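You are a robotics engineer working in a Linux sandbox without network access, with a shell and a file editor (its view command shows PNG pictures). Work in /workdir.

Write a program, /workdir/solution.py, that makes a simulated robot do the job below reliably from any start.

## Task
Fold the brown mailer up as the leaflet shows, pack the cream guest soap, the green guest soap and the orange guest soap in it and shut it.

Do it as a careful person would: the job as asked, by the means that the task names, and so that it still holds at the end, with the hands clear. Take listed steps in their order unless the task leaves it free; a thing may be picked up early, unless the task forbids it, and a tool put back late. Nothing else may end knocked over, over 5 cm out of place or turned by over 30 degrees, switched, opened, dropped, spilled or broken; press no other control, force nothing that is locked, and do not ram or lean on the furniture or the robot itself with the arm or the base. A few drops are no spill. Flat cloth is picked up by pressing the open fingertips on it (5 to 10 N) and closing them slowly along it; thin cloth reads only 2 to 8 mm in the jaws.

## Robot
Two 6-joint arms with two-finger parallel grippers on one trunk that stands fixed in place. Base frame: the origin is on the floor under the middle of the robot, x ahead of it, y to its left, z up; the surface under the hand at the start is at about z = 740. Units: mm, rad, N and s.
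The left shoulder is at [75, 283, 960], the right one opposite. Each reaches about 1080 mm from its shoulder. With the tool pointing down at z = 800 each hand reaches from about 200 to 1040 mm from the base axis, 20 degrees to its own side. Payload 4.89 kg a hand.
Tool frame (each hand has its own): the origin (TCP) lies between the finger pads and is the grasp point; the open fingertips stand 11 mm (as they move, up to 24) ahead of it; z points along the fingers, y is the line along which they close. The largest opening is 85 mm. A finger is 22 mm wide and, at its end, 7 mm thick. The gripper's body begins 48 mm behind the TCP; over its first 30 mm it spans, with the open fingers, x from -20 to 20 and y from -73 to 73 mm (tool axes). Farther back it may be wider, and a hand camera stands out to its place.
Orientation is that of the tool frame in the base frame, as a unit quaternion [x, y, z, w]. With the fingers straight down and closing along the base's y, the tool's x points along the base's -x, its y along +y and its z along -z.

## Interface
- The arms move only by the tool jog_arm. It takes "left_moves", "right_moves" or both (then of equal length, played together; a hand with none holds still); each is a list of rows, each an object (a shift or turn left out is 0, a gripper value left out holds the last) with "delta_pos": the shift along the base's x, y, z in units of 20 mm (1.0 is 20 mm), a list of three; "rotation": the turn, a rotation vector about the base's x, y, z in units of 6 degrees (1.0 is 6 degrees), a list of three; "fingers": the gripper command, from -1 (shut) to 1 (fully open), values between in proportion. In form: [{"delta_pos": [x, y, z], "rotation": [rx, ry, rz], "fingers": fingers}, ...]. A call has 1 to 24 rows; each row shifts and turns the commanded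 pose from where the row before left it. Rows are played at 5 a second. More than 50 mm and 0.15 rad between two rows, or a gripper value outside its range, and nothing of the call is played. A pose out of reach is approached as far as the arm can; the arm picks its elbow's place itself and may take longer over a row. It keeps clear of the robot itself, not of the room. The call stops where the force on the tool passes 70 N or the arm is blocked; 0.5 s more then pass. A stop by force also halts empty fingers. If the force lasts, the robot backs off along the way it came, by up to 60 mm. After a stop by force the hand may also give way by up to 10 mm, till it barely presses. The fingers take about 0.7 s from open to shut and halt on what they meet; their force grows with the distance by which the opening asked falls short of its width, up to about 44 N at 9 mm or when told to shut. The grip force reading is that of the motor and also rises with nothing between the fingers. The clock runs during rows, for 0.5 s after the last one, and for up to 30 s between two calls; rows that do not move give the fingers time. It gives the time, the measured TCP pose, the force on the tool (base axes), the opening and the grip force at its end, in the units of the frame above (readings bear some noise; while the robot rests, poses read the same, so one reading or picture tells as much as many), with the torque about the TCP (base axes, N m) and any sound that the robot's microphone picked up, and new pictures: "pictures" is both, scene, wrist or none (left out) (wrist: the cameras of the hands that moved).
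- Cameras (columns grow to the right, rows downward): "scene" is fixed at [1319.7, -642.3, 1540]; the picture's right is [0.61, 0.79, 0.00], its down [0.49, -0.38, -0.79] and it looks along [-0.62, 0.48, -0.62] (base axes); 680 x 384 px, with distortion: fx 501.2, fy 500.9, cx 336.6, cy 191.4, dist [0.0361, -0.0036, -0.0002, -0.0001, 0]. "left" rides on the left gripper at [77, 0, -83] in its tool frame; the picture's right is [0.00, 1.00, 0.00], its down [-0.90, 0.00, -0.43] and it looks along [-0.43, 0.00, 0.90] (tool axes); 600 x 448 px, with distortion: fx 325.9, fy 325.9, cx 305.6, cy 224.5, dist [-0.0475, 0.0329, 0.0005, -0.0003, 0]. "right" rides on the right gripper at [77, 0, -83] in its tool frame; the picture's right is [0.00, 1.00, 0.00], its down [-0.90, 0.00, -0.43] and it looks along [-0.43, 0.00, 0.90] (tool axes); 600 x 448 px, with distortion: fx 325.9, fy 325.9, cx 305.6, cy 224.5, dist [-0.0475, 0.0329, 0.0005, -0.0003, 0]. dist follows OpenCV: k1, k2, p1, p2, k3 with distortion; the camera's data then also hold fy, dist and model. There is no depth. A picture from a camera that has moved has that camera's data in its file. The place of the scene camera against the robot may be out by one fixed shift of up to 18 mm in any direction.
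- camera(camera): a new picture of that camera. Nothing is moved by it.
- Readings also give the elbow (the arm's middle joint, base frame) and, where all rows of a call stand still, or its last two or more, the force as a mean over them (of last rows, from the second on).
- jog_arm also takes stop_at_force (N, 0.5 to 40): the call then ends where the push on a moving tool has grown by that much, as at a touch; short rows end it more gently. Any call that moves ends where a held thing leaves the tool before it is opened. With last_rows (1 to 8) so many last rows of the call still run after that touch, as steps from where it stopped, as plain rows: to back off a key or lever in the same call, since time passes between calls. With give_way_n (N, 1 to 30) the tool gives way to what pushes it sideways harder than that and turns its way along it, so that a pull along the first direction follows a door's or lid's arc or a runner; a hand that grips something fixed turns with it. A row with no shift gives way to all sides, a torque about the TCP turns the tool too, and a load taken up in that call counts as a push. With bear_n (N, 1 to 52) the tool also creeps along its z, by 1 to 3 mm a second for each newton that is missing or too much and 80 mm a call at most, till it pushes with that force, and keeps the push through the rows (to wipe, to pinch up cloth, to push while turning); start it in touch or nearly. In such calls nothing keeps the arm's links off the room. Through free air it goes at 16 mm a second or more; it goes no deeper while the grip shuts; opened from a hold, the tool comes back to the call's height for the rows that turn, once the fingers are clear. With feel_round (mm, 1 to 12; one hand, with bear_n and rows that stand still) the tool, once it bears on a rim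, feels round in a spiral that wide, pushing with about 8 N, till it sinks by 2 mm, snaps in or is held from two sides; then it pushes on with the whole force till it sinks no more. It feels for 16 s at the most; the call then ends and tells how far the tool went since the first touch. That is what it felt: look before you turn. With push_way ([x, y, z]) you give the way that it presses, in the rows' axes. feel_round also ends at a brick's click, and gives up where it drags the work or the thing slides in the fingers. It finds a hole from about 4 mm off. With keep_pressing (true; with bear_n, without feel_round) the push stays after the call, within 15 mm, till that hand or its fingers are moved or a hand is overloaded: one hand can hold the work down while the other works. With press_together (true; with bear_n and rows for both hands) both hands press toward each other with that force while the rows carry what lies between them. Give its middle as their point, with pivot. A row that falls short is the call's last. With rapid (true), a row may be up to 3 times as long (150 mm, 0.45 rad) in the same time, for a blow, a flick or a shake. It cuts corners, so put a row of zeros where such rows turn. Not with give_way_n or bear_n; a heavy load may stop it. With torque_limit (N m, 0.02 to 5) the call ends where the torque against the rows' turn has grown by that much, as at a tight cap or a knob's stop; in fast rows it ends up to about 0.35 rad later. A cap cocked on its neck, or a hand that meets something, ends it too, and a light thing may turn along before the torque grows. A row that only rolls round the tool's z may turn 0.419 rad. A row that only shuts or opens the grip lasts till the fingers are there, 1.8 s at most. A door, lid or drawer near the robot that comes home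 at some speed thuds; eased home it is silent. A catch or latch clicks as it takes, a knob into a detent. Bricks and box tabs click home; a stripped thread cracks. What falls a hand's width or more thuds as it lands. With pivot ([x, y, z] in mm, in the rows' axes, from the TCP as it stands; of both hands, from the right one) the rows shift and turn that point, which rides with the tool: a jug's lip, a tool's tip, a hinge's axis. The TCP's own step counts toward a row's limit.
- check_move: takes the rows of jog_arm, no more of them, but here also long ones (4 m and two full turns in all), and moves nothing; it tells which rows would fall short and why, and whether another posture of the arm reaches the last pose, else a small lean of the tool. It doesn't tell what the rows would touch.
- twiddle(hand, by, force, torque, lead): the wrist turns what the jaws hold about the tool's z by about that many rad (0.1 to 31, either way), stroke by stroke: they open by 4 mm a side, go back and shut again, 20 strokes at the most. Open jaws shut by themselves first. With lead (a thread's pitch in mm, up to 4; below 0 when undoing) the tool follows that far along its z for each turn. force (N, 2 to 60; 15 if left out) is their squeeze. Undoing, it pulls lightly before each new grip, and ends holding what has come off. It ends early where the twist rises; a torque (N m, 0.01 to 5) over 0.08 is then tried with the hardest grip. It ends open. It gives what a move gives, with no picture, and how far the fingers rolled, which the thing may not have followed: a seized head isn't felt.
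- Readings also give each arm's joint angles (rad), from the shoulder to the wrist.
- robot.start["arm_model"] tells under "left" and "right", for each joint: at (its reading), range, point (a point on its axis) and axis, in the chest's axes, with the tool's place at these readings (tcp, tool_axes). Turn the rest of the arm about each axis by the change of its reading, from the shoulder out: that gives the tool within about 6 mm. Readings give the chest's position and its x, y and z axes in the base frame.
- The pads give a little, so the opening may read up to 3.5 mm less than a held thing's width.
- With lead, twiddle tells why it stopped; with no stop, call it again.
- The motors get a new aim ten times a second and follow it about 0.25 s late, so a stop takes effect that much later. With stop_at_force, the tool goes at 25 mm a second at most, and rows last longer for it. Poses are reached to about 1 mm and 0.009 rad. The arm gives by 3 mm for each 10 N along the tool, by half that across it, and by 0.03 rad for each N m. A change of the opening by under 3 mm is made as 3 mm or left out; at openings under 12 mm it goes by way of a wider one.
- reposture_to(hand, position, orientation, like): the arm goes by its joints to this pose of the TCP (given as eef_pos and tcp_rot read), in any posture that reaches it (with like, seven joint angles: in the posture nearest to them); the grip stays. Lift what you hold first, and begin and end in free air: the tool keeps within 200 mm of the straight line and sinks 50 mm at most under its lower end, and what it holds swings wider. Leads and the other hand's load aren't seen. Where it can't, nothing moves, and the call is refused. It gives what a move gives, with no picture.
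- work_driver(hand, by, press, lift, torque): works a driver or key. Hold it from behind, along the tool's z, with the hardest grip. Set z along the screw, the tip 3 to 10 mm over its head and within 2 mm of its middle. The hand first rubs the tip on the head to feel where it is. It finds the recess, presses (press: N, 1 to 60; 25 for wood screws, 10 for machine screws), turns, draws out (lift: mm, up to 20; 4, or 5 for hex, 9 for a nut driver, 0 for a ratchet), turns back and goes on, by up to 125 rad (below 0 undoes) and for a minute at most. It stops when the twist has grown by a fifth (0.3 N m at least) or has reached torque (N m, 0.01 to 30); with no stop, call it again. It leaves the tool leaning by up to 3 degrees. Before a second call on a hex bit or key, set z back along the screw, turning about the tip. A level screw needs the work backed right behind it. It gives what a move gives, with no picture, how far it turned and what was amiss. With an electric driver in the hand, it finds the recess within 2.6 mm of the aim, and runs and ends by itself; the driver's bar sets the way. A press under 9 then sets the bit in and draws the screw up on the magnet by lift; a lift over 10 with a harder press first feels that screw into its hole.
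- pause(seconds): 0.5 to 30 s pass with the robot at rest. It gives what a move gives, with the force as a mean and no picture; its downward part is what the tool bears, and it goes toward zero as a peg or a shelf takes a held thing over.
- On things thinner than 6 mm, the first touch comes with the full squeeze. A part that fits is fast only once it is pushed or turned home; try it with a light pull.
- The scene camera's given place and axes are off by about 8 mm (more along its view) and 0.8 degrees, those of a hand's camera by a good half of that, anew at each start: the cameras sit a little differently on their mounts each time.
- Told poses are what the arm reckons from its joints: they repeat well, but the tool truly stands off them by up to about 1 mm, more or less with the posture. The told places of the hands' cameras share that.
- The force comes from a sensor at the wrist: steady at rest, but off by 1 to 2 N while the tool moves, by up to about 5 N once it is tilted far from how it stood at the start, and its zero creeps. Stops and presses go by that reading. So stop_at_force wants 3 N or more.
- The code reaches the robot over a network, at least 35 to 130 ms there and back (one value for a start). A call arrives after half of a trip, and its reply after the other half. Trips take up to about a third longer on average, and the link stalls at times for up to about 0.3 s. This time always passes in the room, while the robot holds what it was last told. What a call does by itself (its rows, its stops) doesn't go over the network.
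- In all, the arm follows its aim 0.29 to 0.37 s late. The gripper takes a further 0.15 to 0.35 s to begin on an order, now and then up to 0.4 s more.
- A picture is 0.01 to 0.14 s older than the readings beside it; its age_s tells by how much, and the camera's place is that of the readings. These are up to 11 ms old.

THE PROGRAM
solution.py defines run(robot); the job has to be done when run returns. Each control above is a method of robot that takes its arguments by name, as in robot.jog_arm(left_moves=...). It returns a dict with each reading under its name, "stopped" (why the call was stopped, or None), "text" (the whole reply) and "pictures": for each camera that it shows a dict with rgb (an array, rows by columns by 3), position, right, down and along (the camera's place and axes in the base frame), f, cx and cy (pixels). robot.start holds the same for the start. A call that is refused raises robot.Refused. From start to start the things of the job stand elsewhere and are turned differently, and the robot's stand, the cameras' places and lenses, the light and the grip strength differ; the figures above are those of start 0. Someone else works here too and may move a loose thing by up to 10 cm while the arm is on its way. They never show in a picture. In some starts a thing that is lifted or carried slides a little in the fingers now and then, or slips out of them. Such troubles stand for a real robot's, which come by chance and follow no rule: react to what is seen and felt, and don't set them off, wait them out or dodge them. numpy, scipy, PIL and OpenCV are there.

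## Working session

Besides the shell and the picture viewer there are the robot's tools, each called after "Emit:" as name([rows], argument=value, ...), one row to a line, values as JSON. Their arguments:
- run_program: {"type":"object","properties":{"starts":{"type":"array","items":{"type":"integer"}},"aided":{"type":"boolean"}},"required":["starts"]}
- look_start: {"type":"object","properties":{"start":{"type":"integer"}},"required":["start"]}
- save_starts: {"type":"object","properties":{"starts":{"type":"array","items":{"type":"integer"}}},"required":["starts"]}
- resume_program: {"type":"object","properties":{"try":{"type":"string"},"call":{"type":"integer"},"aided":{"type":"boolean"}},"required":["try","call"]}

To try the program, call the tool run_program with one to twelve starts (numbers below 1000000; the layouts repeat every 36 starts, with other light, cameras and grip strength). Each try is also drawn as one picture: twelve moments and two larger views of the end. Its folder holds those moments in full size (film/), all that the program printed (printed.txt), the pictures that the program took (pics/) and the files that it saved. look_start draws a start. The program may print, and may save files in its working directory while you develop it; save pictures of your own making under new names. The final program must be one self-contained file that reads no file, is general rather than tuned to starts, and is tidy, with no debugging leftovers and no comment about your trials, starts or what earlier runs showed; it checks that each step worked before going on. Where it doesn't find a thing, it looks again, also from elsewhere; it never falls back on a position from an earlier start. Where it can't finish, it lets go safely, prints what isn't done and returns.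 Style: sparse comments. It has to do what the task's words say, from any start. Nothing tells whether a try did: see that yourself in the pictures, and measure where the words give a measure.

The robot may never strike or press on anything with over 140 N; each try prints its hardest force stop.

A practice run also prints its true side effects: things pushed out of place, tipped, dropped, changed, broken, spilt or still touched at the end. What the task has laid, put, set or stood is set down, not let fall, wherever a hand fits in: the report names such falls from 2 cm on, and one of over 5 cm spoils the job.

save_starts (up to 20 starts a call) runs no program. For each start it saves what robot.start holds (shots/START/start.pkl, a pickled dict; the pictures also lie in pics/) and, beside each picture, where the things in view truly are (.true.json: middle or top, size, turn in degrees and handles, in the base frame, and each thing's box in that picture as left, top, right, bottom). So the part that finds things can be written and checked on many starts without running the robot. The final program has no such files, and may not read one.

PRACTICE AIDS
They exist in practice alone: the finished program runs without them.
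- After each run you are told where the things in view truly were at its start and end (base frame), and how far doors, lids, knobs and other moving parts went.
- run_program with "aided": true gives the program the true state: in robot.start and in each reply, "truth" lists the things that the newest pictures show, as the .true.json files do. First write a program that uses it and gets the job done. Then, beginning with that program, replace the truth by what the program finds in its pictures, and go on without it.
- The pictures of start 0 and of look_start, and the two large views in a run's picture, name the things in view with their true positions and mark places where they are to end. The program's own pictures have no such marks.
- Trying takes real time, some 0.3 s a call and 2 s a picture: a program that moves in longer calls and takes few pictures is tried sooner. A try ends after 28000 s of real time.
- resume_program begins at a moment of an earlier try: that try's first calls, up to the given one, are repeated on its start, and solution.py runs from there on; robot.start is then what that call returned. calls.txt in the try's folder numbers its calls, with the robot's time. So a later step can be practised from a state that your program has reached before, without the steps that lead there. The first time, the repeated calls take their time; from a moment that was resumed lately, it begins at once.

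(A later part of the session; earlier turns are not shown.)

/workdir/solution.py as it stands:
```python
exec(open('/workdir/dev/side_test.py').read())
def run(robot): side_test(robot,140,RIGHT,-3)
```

```bash
cd /workdir; sed -n 1,330p dev/src/h_job.py
```

```text
# ---------------------------------------------------------------- the job

class Job:
    def __init__(self, robot):
        self.hands = Hands(robot)
        self.angles = {}
        self.room = None
        self.last_seen = {}
        self.sides = {LEFT: 'flat', RIGHT: 'flat'}
        self.clicks_before = {}
        self.lid_tried = False

    @property
    def place(self):
        return self.hands.place

    # ---- looking

    def view_from(self, side, way):
        self.hands.travel(side, way)
        return self.hands.view(side)

    def search(self, view):
        return search_mailer(view, self.place[:2], 144, self.place[2] + np.arange(-48, 49, 8), self.angles)[1]

    def refit(self, views, loose=(), calibrate=False, least=40):
        """Updates the mailer's place and angles from the views, allowing for its having been moved."""
        def best(fits):
            return max(fits, key=lambda fit: len(fit[2]))

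        start = best(fit_mailer(views, start, self.angles) for start in (self.place, self.search(views[0])))[0]
        guesses = [self.angles] + [{**self.angles, name: self.angles.get(name, 0) + change}
                                   for name in loose[:not calibrate] for change in (-7, 7)]
        place, angles, points = best(fit_mailer(views, start, guess, loose, calibrate) for guess in guesses)
        if len(points) < least:
            return False
        self.hands.place, self.angles = place, angles
        return True

    def look(self, side, loose=(), ways=(ABOVE, BEHIND), calibrate=False):
        for aside in (None, 0, 120, -80):
            if aside is not None:
                self.hands.place = self.search(self.view_from(side, (-140, aside, 400, 0, 0, 0, 85)))
            views = [self.view_from(side, way) for way in ways]
            if self.refit(views, loose, calibrate, 250 if calibrate else 40):
                return views
        raise Trouble('the mailer is not to be seen')

    def inspect(self, loose=()):
        views = self.look(RIGHT, loose)
        self.hands.park(RIGHT)
        return views

    def stands(self, view, name, least):
        """Whether a small panel is seen to be folded by at least that angle."""
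        self.angles[name] = edge_angle(view, self.place, self.angles, name)
        return self.angles[name] >= least

    def card_reach(self, view, direction):
        """How far from the middle of the box the card hides the table in a direction."""
        distances = np.arange(60 + 40 * abs(cos_sin(direction)[1]), 230, 2)
        lines = [[turned(vec(d, aside, 0, 0, 0, 0, 0), direction)[:3] for aside in range(-30, 31, 10)] for d in distances]
        card = np.median(sample(view.brown, view.project(placed(lines, self.place))), 1) > view.table + 0.08
        return distances[np.argmin([*card[:-1], False])]

    def find_mailer(self):
        hands = self.hands
        pictures = hands.robot.start['pictures']
        views = [View(pictures['right'], hands.mounts[RIGHT]), View(pictures['scene'], np.zeros(6))]
        hands.go(left=[raised(hands.here(LEFT), 400)], right=[raised(hands.here(RIGHT), 400)])
        for spot in (None, None, (520, -150), (520, 100), (650, -350)):
            view = views.pop(0) if views else self.view_from(RIGHT, vec(*spot, 400, 0, 0, 0, 85))
            score, place = search_mailer(view, (780, -120), 300, np.arange(-40, 41, 10), {})
            if score > 1.0:
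                hands.place = fit_mailer([view], place, {})[0]
                return
        raise Trouble('the mailer is not to be seen')

    def survey(self):
        hands = self.hands
        self.find_mailer()
        hands.go(left=[(-330, 380, 400, 0, 0, 0, 0)])
        self.look(RIGHT, ways=ROUND, calibrate=True)
        for back in (330, 400):
            hands.go(left=[(-back, 380, 400, 0, 0, 0, 0)], right=[(-back, 20, 400, 0, 0, 0, 0)], settle=1)
            views = [hands.view(side) for side in (RIGHT, LEFT)]
            self.refit(views[:1])
            fit_mailer(views[1:], self.place, {}, calibrate=True, known=True)
            edge, things = survey_table(views, self.place)
            if edge is not None:
                self.room = Room(edge, things, self.place)
                self.last_seen = dict.fromkeys(SOAPS, self.room.tray)
                return True
        raise Trouble('the edge of the table is not to be seen')

    # ---- moving the mailer

    def pinch(self, side, ways):
        """Shuts the fingers on the last waypoint; tells whether they hold card."""
        self.hands.go(**{NAME[side]: ways}, settle=4)
        return 1.2 < self.hands.width(side) < 6

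    def drag(self, grip, places):
        hands = self.hands
        hands.go(right=[in_box(in_base(grip, place), self.place) for place in places], settle=1)
        hands.place = places[-1]
        hands.go(right=[opened(grip, 44)], settle=3)
        hands.go(right=[raised(opened(grip, 44), 120)])

    def make_room(self, poses, shape):
        """Slides the mailer by its front wall to where the arms can take the poses."""
        grip = vec(57, 28, 34, 90, 0, 0, 0)
        goal = self.room.best_place(self.place, poses, shape)
        if goal is not self.place:
            self.hands.travel(RIGHT, opened(grip, 44))
            if self.pinch(RIGHT, [opened(grip, 20), grip]):
                self.drag(grip, self.room.route(self.place, goal, shape))
            else:
                self.hands.go(right=[opened(grip, 44)], settle=2)
            self.inspect()
        return self.room.best_place(self.place, poses, shape) is self.place

    # ---- folding

    def lift_panel(self, side, finger, crease, length, beyond=()):
        """Lifts a short panel by friction on its edge, then gets under it and follows it up.

        finger(distance, z) gives the waypoint at a distance from the middle of the box.
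        """
        def arc(angle, inside=1.5):
            c, s = cos_sin(angle)
            if angle > 90:
                return finger(crease + (length - 8) * c + 1.5 * s, 1.5 + (length - 8) * s)
            return finger(crease + (length - inside) * c + 1.5 * s, np.clip((length + 1.5) * s - 8, 1, length - 8))

        def go(ways, **options):
            self.hands.go(**{NAME[side]: ways}, **options)

        def push():
            return (self.hands.force(side) - rest) @ (finger(1, 0) - finger(0, 0))[:3]

        def meet_edge(inside, force):
            """Slides slowly along the table into the edge; gives how far inside it to aim for that force."""
            go([finger(edge + 8, 4)], step=15)
            go([finger(edge + 8, -1), finger(edge - inside, -1)], step=2.5, settle=1)
            return np.clip(inside + (force - push()) / 2.8, 0, 14)

        edge, inside = crease + length, 5.5
        go([finger(edge + 10, 10)], settle=1)
        rest = self.hands.force(side)
        for force in (20, 24, 28):
            inside = meet_edge(inside, force)
            go([finger(*(length - inside - 0.02 * a) * vec(*cos_sin(a)) + [crease, -(a == 0)])
                for a in (0, 0, 5, 10, 15, 20, 25, 30, 34)], step=15, settle=5)
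            lifted = push() > 5
            go([finger(edge + 10, 30)], step=15)
            if lifted:
                break
        inside = meet_edge(inside, 18)
        if push() > 7:
            outward = in_base(finger(1, 0), self.place) - in_base(finger(0, 0), self.place)
            felt = (self.hands.measured(side) - in_base(finger(edge, 0), self.place)) @ outward
            self.hands.place, inside = self.place + felt * outward[:3], inside + felt
        go([arc(angle, inside) for angle in (0, 12, 20, 30, 45, 60, 75, 90, *beyond)], step=12)
        if beyond:
            self.hands.wait(4)
        go([arc(angle) for angle in (90, 70, 45)] + [finger(edge + 2, 30), finger(edge + 6, 80)])

    def hold(self, side, way, force, push=(0, 0), height=240.0):
        way = mirrored(way, side)
        self.hands.travel(side, shifted(way, 10 * np.sign(way[4]), z=100), height)
        self.hands.hold(side, way, force, push)

    def let_go(self, side):
        here = self.hands.here(side)
        self.hands.go(**{NAME[side]: [shifted(here, z=40), shifted(here, *np.radians(here[4:6]) * 90, 120)]})
        self.hands.park(side)

    def pinch_flap(self, y):
        back = self.angles.get('back', 0)
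        grip = pinching_flap(back, 90 - back, y)
        self.hands.travel(RIGHT, shifted(opened(grip, 60), -12), grip[2] + 60)
        return self.pinch(RIGHT, [shifted(opened(grip, 40), -6), opened(grip, 20), grip])

    def bring_blank(self):
        """Turns up the flap as a handle and draws the blank to where both arms reach it well."""
        hands = self.hands

        def finger(distance, z):
            return fingertip(distance, z, 180, -40, 0)

        hands.go(right=[(-275, 40, 290, 0, 0, 0, 0), finger(275, 170)])
        hands.travel(LEFT, shifted(ON_LID, y=60, z=120), 120)
        self.refit([hands.view(RIGHT)])
        self.hold(LEFT, ON_LID, 45, (-9, 0), 120)
        self.refit([hands.view(RIGHT)])
        hands.travel(RIGHT, finger(275, 70), 70)
        self.lift_panel(RIGHT, finger, 218.5, 46.5)
        held = self.pinch_flap(35)
        self.let_go(LEFT)
        if held:
            places = self.room.route(self.place, self.room.flat_place(self.place), FLAT_SHAPE)
            self.drag(pinching_flap(0, 90, 35), places)
            self.angles['flap'] = 54
        hands.park(RIGHT)
        if held:
            self.look(LEFT, ['flap'], ROUND, calibrate=True)
        return held

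    def raise_back_wall(self):
        """Pulling the flap along an arc keeps the lid straight, so that the wall's crease is the one to give."""
        hands = self.hands
        self.hold(LEFT, BEFORE_BACK, 45, (4, 0))
        held = self.pinch_flap(15)
        if held:
            arc = [(0, 70), (10, 55), (20, 40), (30, 35), (45, 30), (60, 25), (75, 20), (90, 15), (100, 15), (114, 10)]
            hands.go(right=[pinching_flap(back, flap, 15, 164) for back, flap in arc
                            if back >= self.angles.get('back', 0)], step=25)
            hands.wait(6)
            hands.go(right=[pinching_flap(back, 15, 15) for back in (100, 85, 70, 64)])
            self.angles.update(back=56, flap=25)
        hands.go(right=[opened(hands.here(RIGHT), 44)], settle=3)
        hands.go(right=[raised(hands.here(RIGHT), 240)])
        self.let_go(LEFT)
        self.inspect(['back', 'lid', 'flap'])
        return held and self.angles['back'] > 40

    def overfold(self, direction, y, lean, first):
        def way(angle):
            return on_long_wall(angle, direction, y, lean * np.clip((135 - angle) / 35, 0, 1))

        self.hands.go(right=[way(angle) for angle in (first, 105, 120, 130, 140, 155)], step=10)
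        self.hands.wait(8)
        self.hands.go(right=[way(angle) for angle in (140, 130, 120, 105, first)], step=15)

    def raise_front_wall(self):
        hands = self.hands

        def finger(distance, z):
            return fingertip(distance, z, 0, 24, 0)

        hands.travel(RIGHT, shifted(finger(118, 130), y=-64))
        self.hold(LEFT, BEHIND_FRONT, 45, (9, 0))
        hands.go(right=[finger(118, 70)])
        self.lift_panel(RIGHT, finger, 56.5, 51.5)
        hands.go(right=[finger(110, 30)])
        self.overfold(0, 24, 0, 75)
        hands.go(right=[finger(85, 70), shifted(finger(85, 130), y=-64)])
        self.let_go(LEFT)
        self.angles['front'] = 88
        self.inspect(['back', 'lid', 'flap', 'front'])
        return self.angles['front'] > 76

    def square_back_wall(self):
        hands = self.hands
        hands.travel(RIGHT, vec(-220, 55, 20, 0, -10, 0, 0), 260)
        self.hold(LEFT, ON_SIDE, 45)
        hands.go(right=[(-100, 55, 20, 0, -10, 0, 0)], step=20)
        self.overfold(180, 55, 10, 92)
        hands.go(right=[(-130, 55, 40, 0, -10, 0, 0), (-150, 20, 270, 0, 0, 0, 0)])
        self.let_go(LEFT)
        self.angles['back'] = 88
        self.inspect(['back', 'front'])
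        return self.angles['back'] > 78

    def fold_ears(self, side):
        hands = self.hands
        self.hold(-side, ON_FLOOR, 45)
        ears = {f'{NAME[side]} {name}': ways for name, ways in EARS.items()}
        for name, ways in ears.items():
            if self.angles.get(name, 0) >= 70:
                continue
            hands.travel(side, mirrored(ways[0], side), 80)
            hands.move(side, ways[1:], step=15)
            hands.wait(7)
            hands.move(side, [*ways[-2:-5:-1], shifted(ways[-4], y=14), shifted(ways[-4], 10, 50, 70)], step=20)
            self.angles[name] = 88
        hands.park(side)
        self.let_go(-side)
        view = self.inspect(['back', 'front'])[0]
        return all([self.stands(view, name, 70) for name in ears])

    def move_jaws(self, side, *ways, **options):
        self.hands.move(side, [jaws(*way) for way in ways], **options)

    def raise_side(self, side):
        """The inner wall is turned up as a handle, and the outer wall is drawn up by it."""
        hands = self.hands

        def finger(distance, z):
            return mirrored(fingertip(distance, z, 90, 0, -90), side)

        hands.travel(side, finger(218, 70))
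        self.lift_panel(side, finger, 158, 50, [110])
        self.move_jaws(side, (140, 205, 80), (140, 205, 22))
        held = self.pinch(side, [mirrored(jaws(*way), side) for way in ((143, 180, 24), (148, 168, 26), (158, 158, 28))])
        if not held:
            self.move_jaws(side, (140, 205, 28), (140, 205, 120))
            return False
        arc = [vec(98, 28) + 60 * vec(*cos_sin(angle)) for angle in (15, 30, 45, 60, 75, 92)]
        self.move_jaws(side, *[(y, y, z) for y, z in arc], step=12)
        hands.wait(6)
        self.move_jaws(side, (80, 130, 82), settle=3)
        self.move_jaws(side, (95, 145, 125))
        return True

    def crease_top(self, side):
        """Pushes the raised side over, presses just inside the wall top's crease and opens the jaws astride it."""
        self.move_jaws(side, (185, 185, 125), (185, 185, 68))
        self.move_jaws(side, (125, 125, 68), (104, 104, 67), step=15)
        self.move_jaws(side, (96, 96, 64), (92, 92, 58), (92, 92, 46), step=4, settle=1)
        self.hands.wait(6)
        self.move_jaws(side, (92, 92, 60))
        self.move_jaws(side, (84, 104, 60), (78, 120, 60), (75, 135, 60), settle=2)
        self.move_jaws(side, (75, 135, 52, 12), (62, 102, 49, 12), step=6)

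    def catch_side(self, side):
        """Gets astride a side that has sprung open again."""
        self.hands.travel(side, mirrored(jaws(103, 172, 100, 25), side), 100)
        self.move_jaws(side, (100, 169, 50, 25), (80, 125, 51, 25), (68, 102, 47, 25), step=8)

    def roll_side(self, side):
        """Rolls the inner wall over the ears, squeezes it flat and draws it down till its tabs click."""
        hands = self.hands
        clicks = hands.clicks
        self.move_jaws(side, (60, 102, 40), step=6, settle=2)
        self.move_jaws(side, (65, 100, 29), step=4, settle=2)
        self.move_jaws(side, (76, 100, 20), (76, 100, 13), step=4, settle=2)
        self.move_jaws(side, (94.5, 94.5, 13), step=4, settle=4)
        if hands.width(side) > 11:
```

```bash
cd /workdir; sed -n 331,640p dev/src/h_job.py; cat dev/harness.py
```

```text
            self.move_jaws(side, (94.5, 94.5, 19), step=3, settle=2)
        flat = hands.width(side) < 11
        for depth in (14, 19, 22):
            if flat and hands.clicks == clicks:
                self.move_jaws(side, (94.5, 94.5, hands.measured(side)[2] - TABLE - depth), step=2, settle=3)
        z = hands.measured(side)[2] - TABLE
        # A wall that springs back would jam against a finger that rises close to it.
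        inner = 75 if hands.clicks > clicks else 42
        self.move_jaws(side, (94.5, 94.5, z), (inner, 114, z + 3), settle=3)
        self.move_jaws(side, (inner, 114, 110), (130, 170, 130))

    def press_wall(self, side, way=ON_WALL, depth=16):
        self.hands.travel(side, mirrored(shifted(way, 10, 20, 60), side), 120)
        self.hands.move(side, [shifted(way, z=8)])
        self.hands.move(side, [shifted(way, z=-depth)], step=4, settle=1)

    def see_side(self, side):
        """Whether a side lies flat, has sprung open or stands rolled."""
        views = self.inspect()
        reach = self.card_reach(views[0], 90 * side)
        state = 'rolled' if reach < 132 else 'open' if reach < 185 else 'flat'
        self.take_side_as(side, state)
        self.refit(views, ['back', 'front'])
        return state

    def take_side_as(self, side, state):
        angles = {'rolled': (89.5, 80, 99), 'open': (50, 50, 55), 'flat': (0, 0, 0)}[state]
        self.angles.update(zip((f'{NAME[side]} {name}' for name in ('outer wall', 'wall top', 'inner wall')), angles))

    def fold_side(self, side):
        hands = self.hands
        state, clicks = self.sides[side] or self.see_side(side), self.clicks_before.setdefault(side, hands.clicks)
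        self.sides[side] = None
        if hands.clicks == clicks:
            self.hold(-side, ON_FLOOR, 32)
            if state == 'rolled':
                self.press_wall(side, depth=21)
                hands.move(side, [shifted(ON_WALL, 10, 20, 60)])
            elif state == 'open':
                self.catch_side(side)
                self.roll_side(side)
            elif self.raise_side(side):
                self.crease_top(side)
                self.roll_side(side)
            if hands.clicks > clicks:
                self.take_side_as(side, 'rolled')
            hands.park(side)
            self.let_go(-side)
        self.sides[side] = self.see_side(side)
        return self.sides[side] == 'rolled' and hands.clicks > clicks

    # ---- packing

    def in_mailer(self, soap):
        """The soap's place in the box frame, or None if it lies outside."""
        x, y, _, yaw = in_box(vec(*soap[:2], 0, soap[2], 0, 0, 0), self.place)[:4]
        return vec(x, y, (yaw + 90) % 180 - 90) if abs(x) < 56 and abs(y) < 90 else None

    def contents(self, colours):
        """The soaps that are seen in the box."""
        view = self.look(LEFT, ways=[ABOVE])[0]
        found = {colour: find_packed(view, colour, self.place) for colour in colours}
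        return {colour: soap for colour, (score, soap) in found.items()
                if score > 0.35 and self.in_mailer(soap) is not None}

    def spot_soap(self, colour):
        """Looks from above where it was last, then all round."""
        near, tray = self.last_seen[colour], self.room.tray
        for spot in (near, tray, near + [0, -150], near + [0, 150], near + [-150, 0], self.place[:2] + [150, 0]):
            way = vec(max(spot[0] - 20, 400), np.clip(spot[1], self.place[1] - 50, 480), TABLE + 300, 0, 0, 0, 85)
            score, soap = find_soap(self.view_from(LEFT, in_box(within_reach(way), self.place)), colour, spot, 240)
            if score > 0.42 and self.in_mailer(soap) is None:
                return soap
        raise Trouble(f'the {colour} soap is not to be seen')

    def holding_soap(self):
        return 15 < self.hands.aim[LEFT][6] < self.hands.width(LEFT) - 6

    def approach(self, colour, soap, endwise):
        """Gives the grip, or None. The last look is from just above, as the soap may be moved meanwhile."""
        hands = self.hands
        grip = soap_grip(soap, np.degrees(np.arctan2(soap[1] - 420, soap[0] - 60)) - 45, endwise)
        hands.travel(LEFT, in_box(within_reach(backed(grip, 230)), self.place))
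        for _ in range(3):
            hands.go(left=[in_box(within_reach(backed(grip, 110)), self.place)], settle=1)
            score, seen = find_soap(hands.view(LEFT), colour, soap[:2], 130)
            if score < 0.35:
                break
            moved, soap = np.linalg.norm(seen[:2] - soap[:2]), seen
            self.last_seen[colour], grip = soap[:2], soap_grip(soap, grip[3], endwise)
            if moved < 20:
                return in_box(grip, self.place)
        return None

    def lower(self, way, force):
        """Down to the waypoint or to a touch; gives where the hand is then."""
        try:
            self.hands.go(left=[way], step=8, carrying=True, stop_at_force=force)
        except Blocked:
            pass
        return self.hands.here(LEFT)

    def grasp(self, grip, width):
        """Gives the grip as it was taken, or None."""
        hands = self.hands
        hands.go(left=[backed(grip, max(hands.here(LEFT)[2] - 10, 60) / 2 + 20)])
        reached = self.lower(grip, 10)
        if reached[2] > grip[2] + 1:
            reached = backed(reached, 3)
        hands.go(left=[opened(reached, width - 12)], settle=3)
        if abs(hands.width(LEFT) - width) < 5:
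            return hands.here(LEFT)
        hands.go(left=[reached, reached, backed(reached, 90)])
        return None

    def release(self):
        hands = self.hands
        way = opened(hands.here(LEFT), hands.width(LEFT) + 8)
        hands.go(left=[way], settle=3)
        hands.go(left=[backed(way, 30)], step=10)
        hands.go(left=[backed(way, 110)])

    def carry(self, ways):
        return self.hands.go(left=ways, step=25, carrying=True) and self.holding_soap()

    def carry_to_front(self, grip, y, yaw):
        """Low over the table, round the box."""
        ways = [backed(grip, 34)]
        height, pitch = ways[0][2], -grip[4:6] @ cos_sin(grip[3])
        for spot, turn in (((max(grip[0], 135), grip[1]), grip[3]), ((135, y), yaw)):
            ways.append(shifted(turned(vec(0, 0, height, 0, -pitch, 0, grip[6]), turn), *spot))
        return self.carry(ways if grip[0] < 130 else ways[::2])

    def set_down(self):
        self.lower(raised(self.hands.here(LEFT), 8), 6)
        self.release()

    def stow(self, grip, slot, boxed):
        """Takes the held soap to its slot. If it meets something on the way in, it is set down before the box."""
        hands = self.hands
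        extra, pitch = grip[2] - 11, -grip[4:6] @ cos_sin(grip[3])
        slot = vec(*slot[:4], pitch, slot[5], grip[6])
        over = backed(slot, 84 + extra - slot[2])
        before = vec(135, slot[1], 80 + extra, -180, pitch, 0, grip[6])
        if boxed:
            arrived = self.carry([backed(grip, 40), backed(slot, 34 + extra)])
        else:
            arrived = self.carry_to_front(grip, slot[1], -180) and self.carry([before, over])
        if arrived and self.lower(slot, 8)[2] > slot[2] + extra + 14 and self.holding_soap():
            self.carry([over, before])
            self.set_down()
        else:
            self.release()

    def pack(self, colour, slot):
        """A soap that is hemmed in is taken by its ends and moved to the free table first."""
        hands = self.hands
        hemmed, soap = False, self.contents([colour]).get(colour)
        for _ in range(8):
            boxed = soap is not None
            if boxed:
                x, y, yaw = self.in_mailer(soap)
                if hemmed or abs(x - slot[0]) < 11 and abs(y - slot[1]) < 5 and abs(yaw) < 8:
                    return True
                grip = vec(x, y, 11, yaw - 180, 8, np.clip(-y / 4.3, -12, 12), 56)
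                hands.travel(LEFT, backed(grip, 200))
            else:
                grip = self.approach(colour, self.spot_soap(colour), hemmed)
            if grip is not None:
                endwise = grip[6] > 80
                grip = self.grasp(grip, 70 if endwise else 46)
                hemmed = grip is None and not endwise
            if grip is not None:
                if not endwise:
                    self.stow(grip, slot, boxed)
                elif self.carry_to_front(grip, 0, -90):
                    self.set_down()
                else:
                    self.release()
                self.last_seen[colour] = hands.aim[LEFT][:2]
            hands.go(left=[in_box(within_reach(backed(hands.aim[LEFT], TABLE + 250 - hands.aim[LEFT][2])), self.place)])
            soap = self.contents([colour]).get(colour)
        return False

    def pack_between(self, colour):
        others = self.contents([other for other in SOAPS if other != colour])
        middle = np.mean([self.in_mailer(soap)[1] for soap in others.values()]) if len(others) == 2 else 0
        return self.pack(colour, shifted(SLOTS[2], y=middle))

    # ---- shutting

    def fold_wing(self, side):
        hands = self.hands
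        hands.park(LEFT)
        self.press_wall(-side, UPRIGHT_ON_WALL if side == LEFT else ON_WALL)
        hands.travel(side, mirrored(shifted(WING[0], y=50, z=20), side))
        hands.move(side, WING, step=15)
        hands.wait(7)
        hands.move(side, [*WING[-2:-5:-1], shifted(WING[-4], y=30), shifted(WING[-4], 10, 50, 60)], step=20)
        hands.park(side)
        self.let_go(-side)
        name = NAME[side] + ' wing'
        self.angles[name] = 88
        return self.stands(self.inspect(['lid'])[0], name, 75)

    def fold_flap(self, lid, flap):
        """Folds the flap down by its edge and keeps a finger on it while the jaws open over the lid."""
        hands = self.hands
        if lid > 25:
            ways = [shifted(tucking(lid, angle, 46.5, 0, 90, 85), -2, 0, -8) for angle in np.linspace(flap, 112, 8)]
            hands.travel(RIGHT, shifted(ways[0], 12))
            return hands.go(right=ways, step=6)
        first = tucking(lid, flap - 12, 46.5, ahead=1.5)
        hands.travel(RIGHT, shifted(first, z=15))
        hands.go(right=[first] + [tucking(lid + a, max(f, flap + 5), 46.5, ahead=1.5)
                                  for a, f in ((0, flap + 10), (0, 50), (2, 65), (6, 80))], step=10)
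        hands.go(right=[tucking(8, 82, 40, yaw=90)])
        hands.go(right=[tucking(8, 82, 39, 0, 90, opening) for opening in (8, 16, 24, 32, 40, 48, 55)], settle=1)

    def see_lid(self):
        """Whether the lid is shut; if not, how it and the flap stand."""
        self.angles.update(lid=90, flap=89)
        views = self.inspect(['lid'])
        if abs(self.angles['lid'] - 89) < 8 and self.card_reach(views[0], 0) < 85:
            return True
        fits = [fit_mailer(views, self.place, {**self.angles, 'lid': lid, 'flap': flap}, ['lid', 'flap'])
                for lid, flap in ((0, 28), (10, 50), (30, 50), (50, 46), (55, 65), (75, 95))]
        self.hands.place, self.angles, _ = max(fits, key=lambda fit: len(fit[2]))
        return False

    def shut_lid(self):
        """One finger holds the flap well under while the other brings the lid down and presses it home."""
        hands = self.hands
        if self.lid_tried and self.see_lid():
            return True
        self.lid_tried = True
        lid, flap = self.angles['lid'] + self.angles['back'] - 90, self.angles['flap']
        self.press_wall(LEFT)
        if lid > 68 and flap > 80:
            hands.travel(RIGHT, vec(52, 0, 100, 90, 0, 0, 55))
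        else:
            self.fold_flap(lid, flap)
            hands.go(right=[tucking(*way, 90, 55) for way in TUCK if way[0] > lid + 6], step=6)
        hands.go(right=[(52, 0, 70, 90, 0, 0, 55), (52, 0, 50, 90, 0, 0, 55)], step=4, settle=1)
        hands.wait(10)
        hands.go(right=[(52, 0, 150, 90, 0, 0, 55)])
        self.let_go(LEFT)
        return self.see_lid()

    # ---- the whole job

    def withdraw(self):
        """Lets go of whatever is held and takes both hands up, the way they came."""
        hands = self.hands
        if self.holding_soap():
            self.set_down()
        for side in (hands.blocked, -hands.blocked):
            way = hands.here(side)
            if hands.width(side) > way[6] + 1.5:
                way = opened(way, min(hands.width(side) + 30, 85))
            for _ in range(3):
                try:
                    hands.go(**{NAME[side]: [way, way, backed(way, np.clip(220 - way[2], 0, 150))]}, step=20)
                    break
                except Blocked:
                    way = hands.here(side)

    def attempt(self, step, *arguments):
        for _ in range(4):
            try:
                if step(*arguments):
                    return
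            except Blocked:
                self.withdraw()
                self.hands.park(LEFT)
                self.inspect()
        raise Trouble('it did not come out right in four attempts')

    def steps(self):
        yield 'finding the mailer', self.survey
        yield 'drawing the blank near', self.bring_blank
        yield 'raising the back wall', self.raise_back_wall
        yield 'raising the front wall', self.raise_front_wall
        yield 'squaring the back wall', self.square_back_wall
        for side in (RIGHT, LEFT):
            yield f'making room on the {NAME[side]}', self.make_room, side_poses(side), WALLED_SHAPE
            yield f'folding the {NAME[side]} ears in', self.fold_ears, side
            yield f'rolling the {NAME[side]} wall', self.fold_side, side
        yield 'making room for packing', self.make_room, last_poses(), BOX_SHAPE
        yield 'packing the cream soap', self.pack, 'cream', SLOTS[0]
        yield 'packing the green soap', self.pack, 'green', SLOTS[1]
        yield 'packing the orange soap', self.pack_between, 'orange'
        for side in (LEFT, RIGHT):
            yield f'folding the {NAME[side]} wing', self.fold_wing, side
        yield 'shutting the lid', self.shut_lid


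def run(robot):
    job = Job(robot)
    steps = list(job.steps())
    for i, (name, *step) in enumerate(steps):
        try:
            job.attempt(*step)
        except (Trouble, robot.Refused) as trouble:
            print(f'Stopped at {name}: {trouble}. Not done: ' + ', '.join(step[0] for step in steps[i:]) + '.')
            job.withdraw()
            return
    print('The mailer is folded, holds the three soaps and is shut.')
import glob,pickle,time,json,os,sys
for f in sorted(glob.glob('/workdir/dev/src/*.py')): exec(compile(open(f).read(),f,'exec'))
np.set_printoptions(precision=1,suppress=True,linewidth=190)
_print=print
def print(*a,**k):
    _print(*a,**k,file=open('log.txt','a')) if 'robot_link' in sys.argv[0] or os.environ.get('X') is None and os.path.exists('solution.py') and not os.path.exists('dev') else _print(*a,**k)
def tname(n):
    n=n[13:].replace('left','L').replace('right','left').replace('L','right').replace('lid wing','wing').replace('tuck ','')
    return {'front wall':'front','back wall':'back'}.get(n,n)
def short(n): return n.replace('left ','L').replace('right ','R').replace(' wall','').replace('wall ','').replace(' ear','E')
class Spy:
    """wraps the robot: keeps truth, counts calls"""
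    def __init__(s,robot): s.r=robot; s.start=robot.start; s.Refused=robot.Refused; s.ang={}; s.place=None; s.soaps={}; s.n=0; s.note(robot.start); s.t=robot.start.get('time',0)
    def note(s,rep):
        for t in rep.get('truth',None) or []:
            if 'now' in t: s.ang[tname(t['name'])]=t['now']
            elif t['name']=='brown mailer': s.place=vec(*t['centre'][:2],(t['yaw']-90+90)%180-90)
            elif t['name'].endswith('soap'): s.soaps[t['name'].split()[0]]=vec(*t['centre'],t['yaw'],t['tilt'])
        s.t=rep.get('time',getattr(s,'t',0))
        st=rep.get('stopped')
        if st and 'left the tool' not in st: print('   STOP',s.n,st[:150])
        for k,v in rep.items():
            if 'out of reach' in k: print('   SHORT',s.n,k[:5],v[:110])
        return rep
    job=None; verbose=False
    def trace(s,k,kw,rep):
        h=s.job.hands; old=h.reply; h.reply=rep; out=f'{s.n} {k[:3]} t={rep["time"]:.0f}'
        for side in NAME:
            w=in_box(h.measured(side),h.place); f=h.force(side)
            out+=f' {NAME[side][0].upper() if NAME[side]+"_moves" in kw else NAME[side][0]}'+' '.join(f'{v:.0f}' for v in w[:6]).join('[]')+f' w{h.width(side):.1f} F'+' '.join(f'{v:.0f}' for v in f).join('()')
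        out+=' '+' '.join(l[:60] for l in rep['text'].splitlines() if 'heard' in l)
        if rep.get('stopped'): out+=' STOP '+rep['stopped'][:90]
        if rep.get('truth'): out+=' | '+' '.join(f'{short(tname(t["name"]))}={t["now"]:.0f}' for t in rep['truth'] if 'now' in t and abs(t['now'])>1.5)+(f' d={s.place-h.place}' if s.place is not None else '')
        h.reply=old; open('trace.txt','a').write(out+'\n')
        if s.verbose: print(out)
    def __getattr__(s,k):
        def f(**kw):
            s.n+=1; rep=s.note(getattr(s.r,k)(**kw))
            if k!='camera' and s.job: s.trace(k,kw,rep)
            return rep
        return f
TAG=f'{time.time():.0f}_{os.getpid()}_{np.random.randint(1000)}'
_find=find_soap; _packed=find_packed; SOAPLOG=[]
def soaplog(r,view,colour,centre,span,boxed):
    sc,p=r
    if hasattr(Dev,'me'):
        T=Dev.me.spy.soaps.get(colour)
        SOAPLOG.append(dict(view=(view.data,view.mount.copy()),colour=colour,centre=centre,span=span,boxed=boxed,truth=T,all=dict(Dev.me.spy.soaps),place=Dev.me.place.copy(),found=(sc,p))); pickle.dump(SOAPLOG,open(f'/workdir/dev/data/soap{TAG}.pkl','wb'))
        e='' if T is None else f'err {vec(*(p[:2]-T[:2]),(p[2]-T[3]+90)%180-90)} z={T[2]:.0f} tilt={T[4]:.0f}'
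        print(f'  {colour} {span} {sc:.2f}',in_box(vec(*p[:2],0,p[2],0,0,0),Dev.me.place)[[0,1,3]],e)
    return r
def find_soap(view,colour,centre,span): return soaplog(_find(view,colour,centre,span),view,colour,centre,span,False)
def find_packed(view,colour,place): return soaplog(_packed(view,colour,place),view,colour,place[:2],70,True)
class Dev(Job):
    use_truth=False; soap_truth=False; store=True
    def __init__(s,robot):
        s.spy=Spy(robot); super().__init__(s.spy); s.spy.job=s; Dev.me=s; s.seen={}; s.log=[]; s.states=[]; print('TAG',TAG)
    def refit(s,views,loose=(),calibrate=False,least=40):
        p0,a0=s.place.copy(),dict(s.angles)
        ok=super().refit(views,loose,calibrate,least)
        T=s.spy
        if s.store:
            s.log.append(dict(views=[(v.data,v.mount.copy()) for v in views],place0=p0,angles0=a0,loose=loose,cal=calibrate,place=T.place,angles=dict(T.ang),step=getattr(s,'step','')))
            pickle.dump(s.log,open(f'/workdir/dev/data/{TAG}.pkl','wb'))
        if T.place is not None:
            ch=' '.join(f'{short(k)}={v:.0f}' for k,v in T.ang.items() if k not in loose and abs(v-s.seen.get(k,0))>2.5 and not s.seen.update({k:v}))
            print(f'  #{T.n}',ok,'moved',T.place-p0,'err',s.place-T.place,*[f'{short(k)}={T.ang.get(k,0):.0f}({s.angles.get(k,0)-T.ang.get(k,0):+.0f})' for k in loose],'|',ch,views[0].mount if calibrate else '')
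            if s.use_truth:
                s.hands.place=T.place.copy(); s.angles.update({k:T.ang.get(k,0) for k in loose}); return True
        else: print(f'  #{T.n}',ok,s.place,*[f'{short(k)}={s.angles.get(k,0):.0f}' for k in loose])
        return ok
    def do(s,name,*a):
        s.step=name+str([x for x in a if isinstance(x,(int,str))]); open('trace.txt','a').write(s.step+'\n'); r=getattr(s,name)(*a); print(f'{s.step} -> {r if not isinstance(r,list) else 0} #{s.spy.n} t={s.spy.t:.0f}'); s.save(); return r
    def save(s):
        h=s.hands
        s.states.append(dict(t=h.reply['time'],p=vec(*h.reply['left_eef_pos'],*h.reply['right_eef_pos']),n=s.spy.n,aim=dict(h.aim),place=h.place.copy(),mounts={k:v.copy() for k,v in h.mounts.items()},angles=dict(s.angles),room=s.room and s.room.__dict__,ang=dict(s.spy.ang),last=dict(s.last_seen),extra=dict(sides=dict(s.sides),clicks_before=dict(s.clicks_before),clicks=h.clicks)))
        pickle.dump(s.states,open(f'/workdir/dev/states2/{TAG}.pkl','wb'))
    def restore(s,n):
        S=[x for f in sorted(glob.glob('/workdir/dev/states2/*.pkl'))[::-1] for x in pickle.load(open(f,'rb')) if x['n']==n]
        r=s.hands.reply
        if 'left_eef_pos' not in r: r=s.hands.reply=s.spy.r.pause(seconds=0.5); s.spy.n+=1
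        p=vec(*r['left_eef_pos'],*r['right_eef_pos']); x=min(S,key=lambda x:round(np.abs(x['p']-p).sum()))
        h=s.hands; h.aim,h.place,h.mounts,s.angles,s.extra=x['aim'],x['place'],x['mounts'],x['angles'],x['extra']; s.spy.ang=x['ang']; s.seen=dict(x['ang']); s.last_seen=x.get('last',{}); s.spy.n+=n
        h.clicks=x['extra'].get('clicks',0); s.sides=x['extra'].get('sides',s.sides); s.clicks_before=x['extra'].get('clicks_before',{})
        if x['room']: s.room=Room.__new__(Room); s.room.__dict__=x['room']
        print('restored',n,np.abs(x['p']-p).max().round(1))
    def attempt(s,step,*a):
        def f(*a):
            try: return s.do(step.__name__,*a)
            except Blocked as e: print('  BLOCKED',step.__name__,f'#{s.spy.n}',str(e)[:100]); raise
        super().attempt(f,*a)
    def flow(s,first=0,last=99):
        try:
            for name,*st in list(s.steps())[first:last]: s.attempt(*st)
            print('DONE'); _print('DONE')
        except Trouble as e: print('TROUBLE',name,e); _print('TROUBLE',name,e)
```

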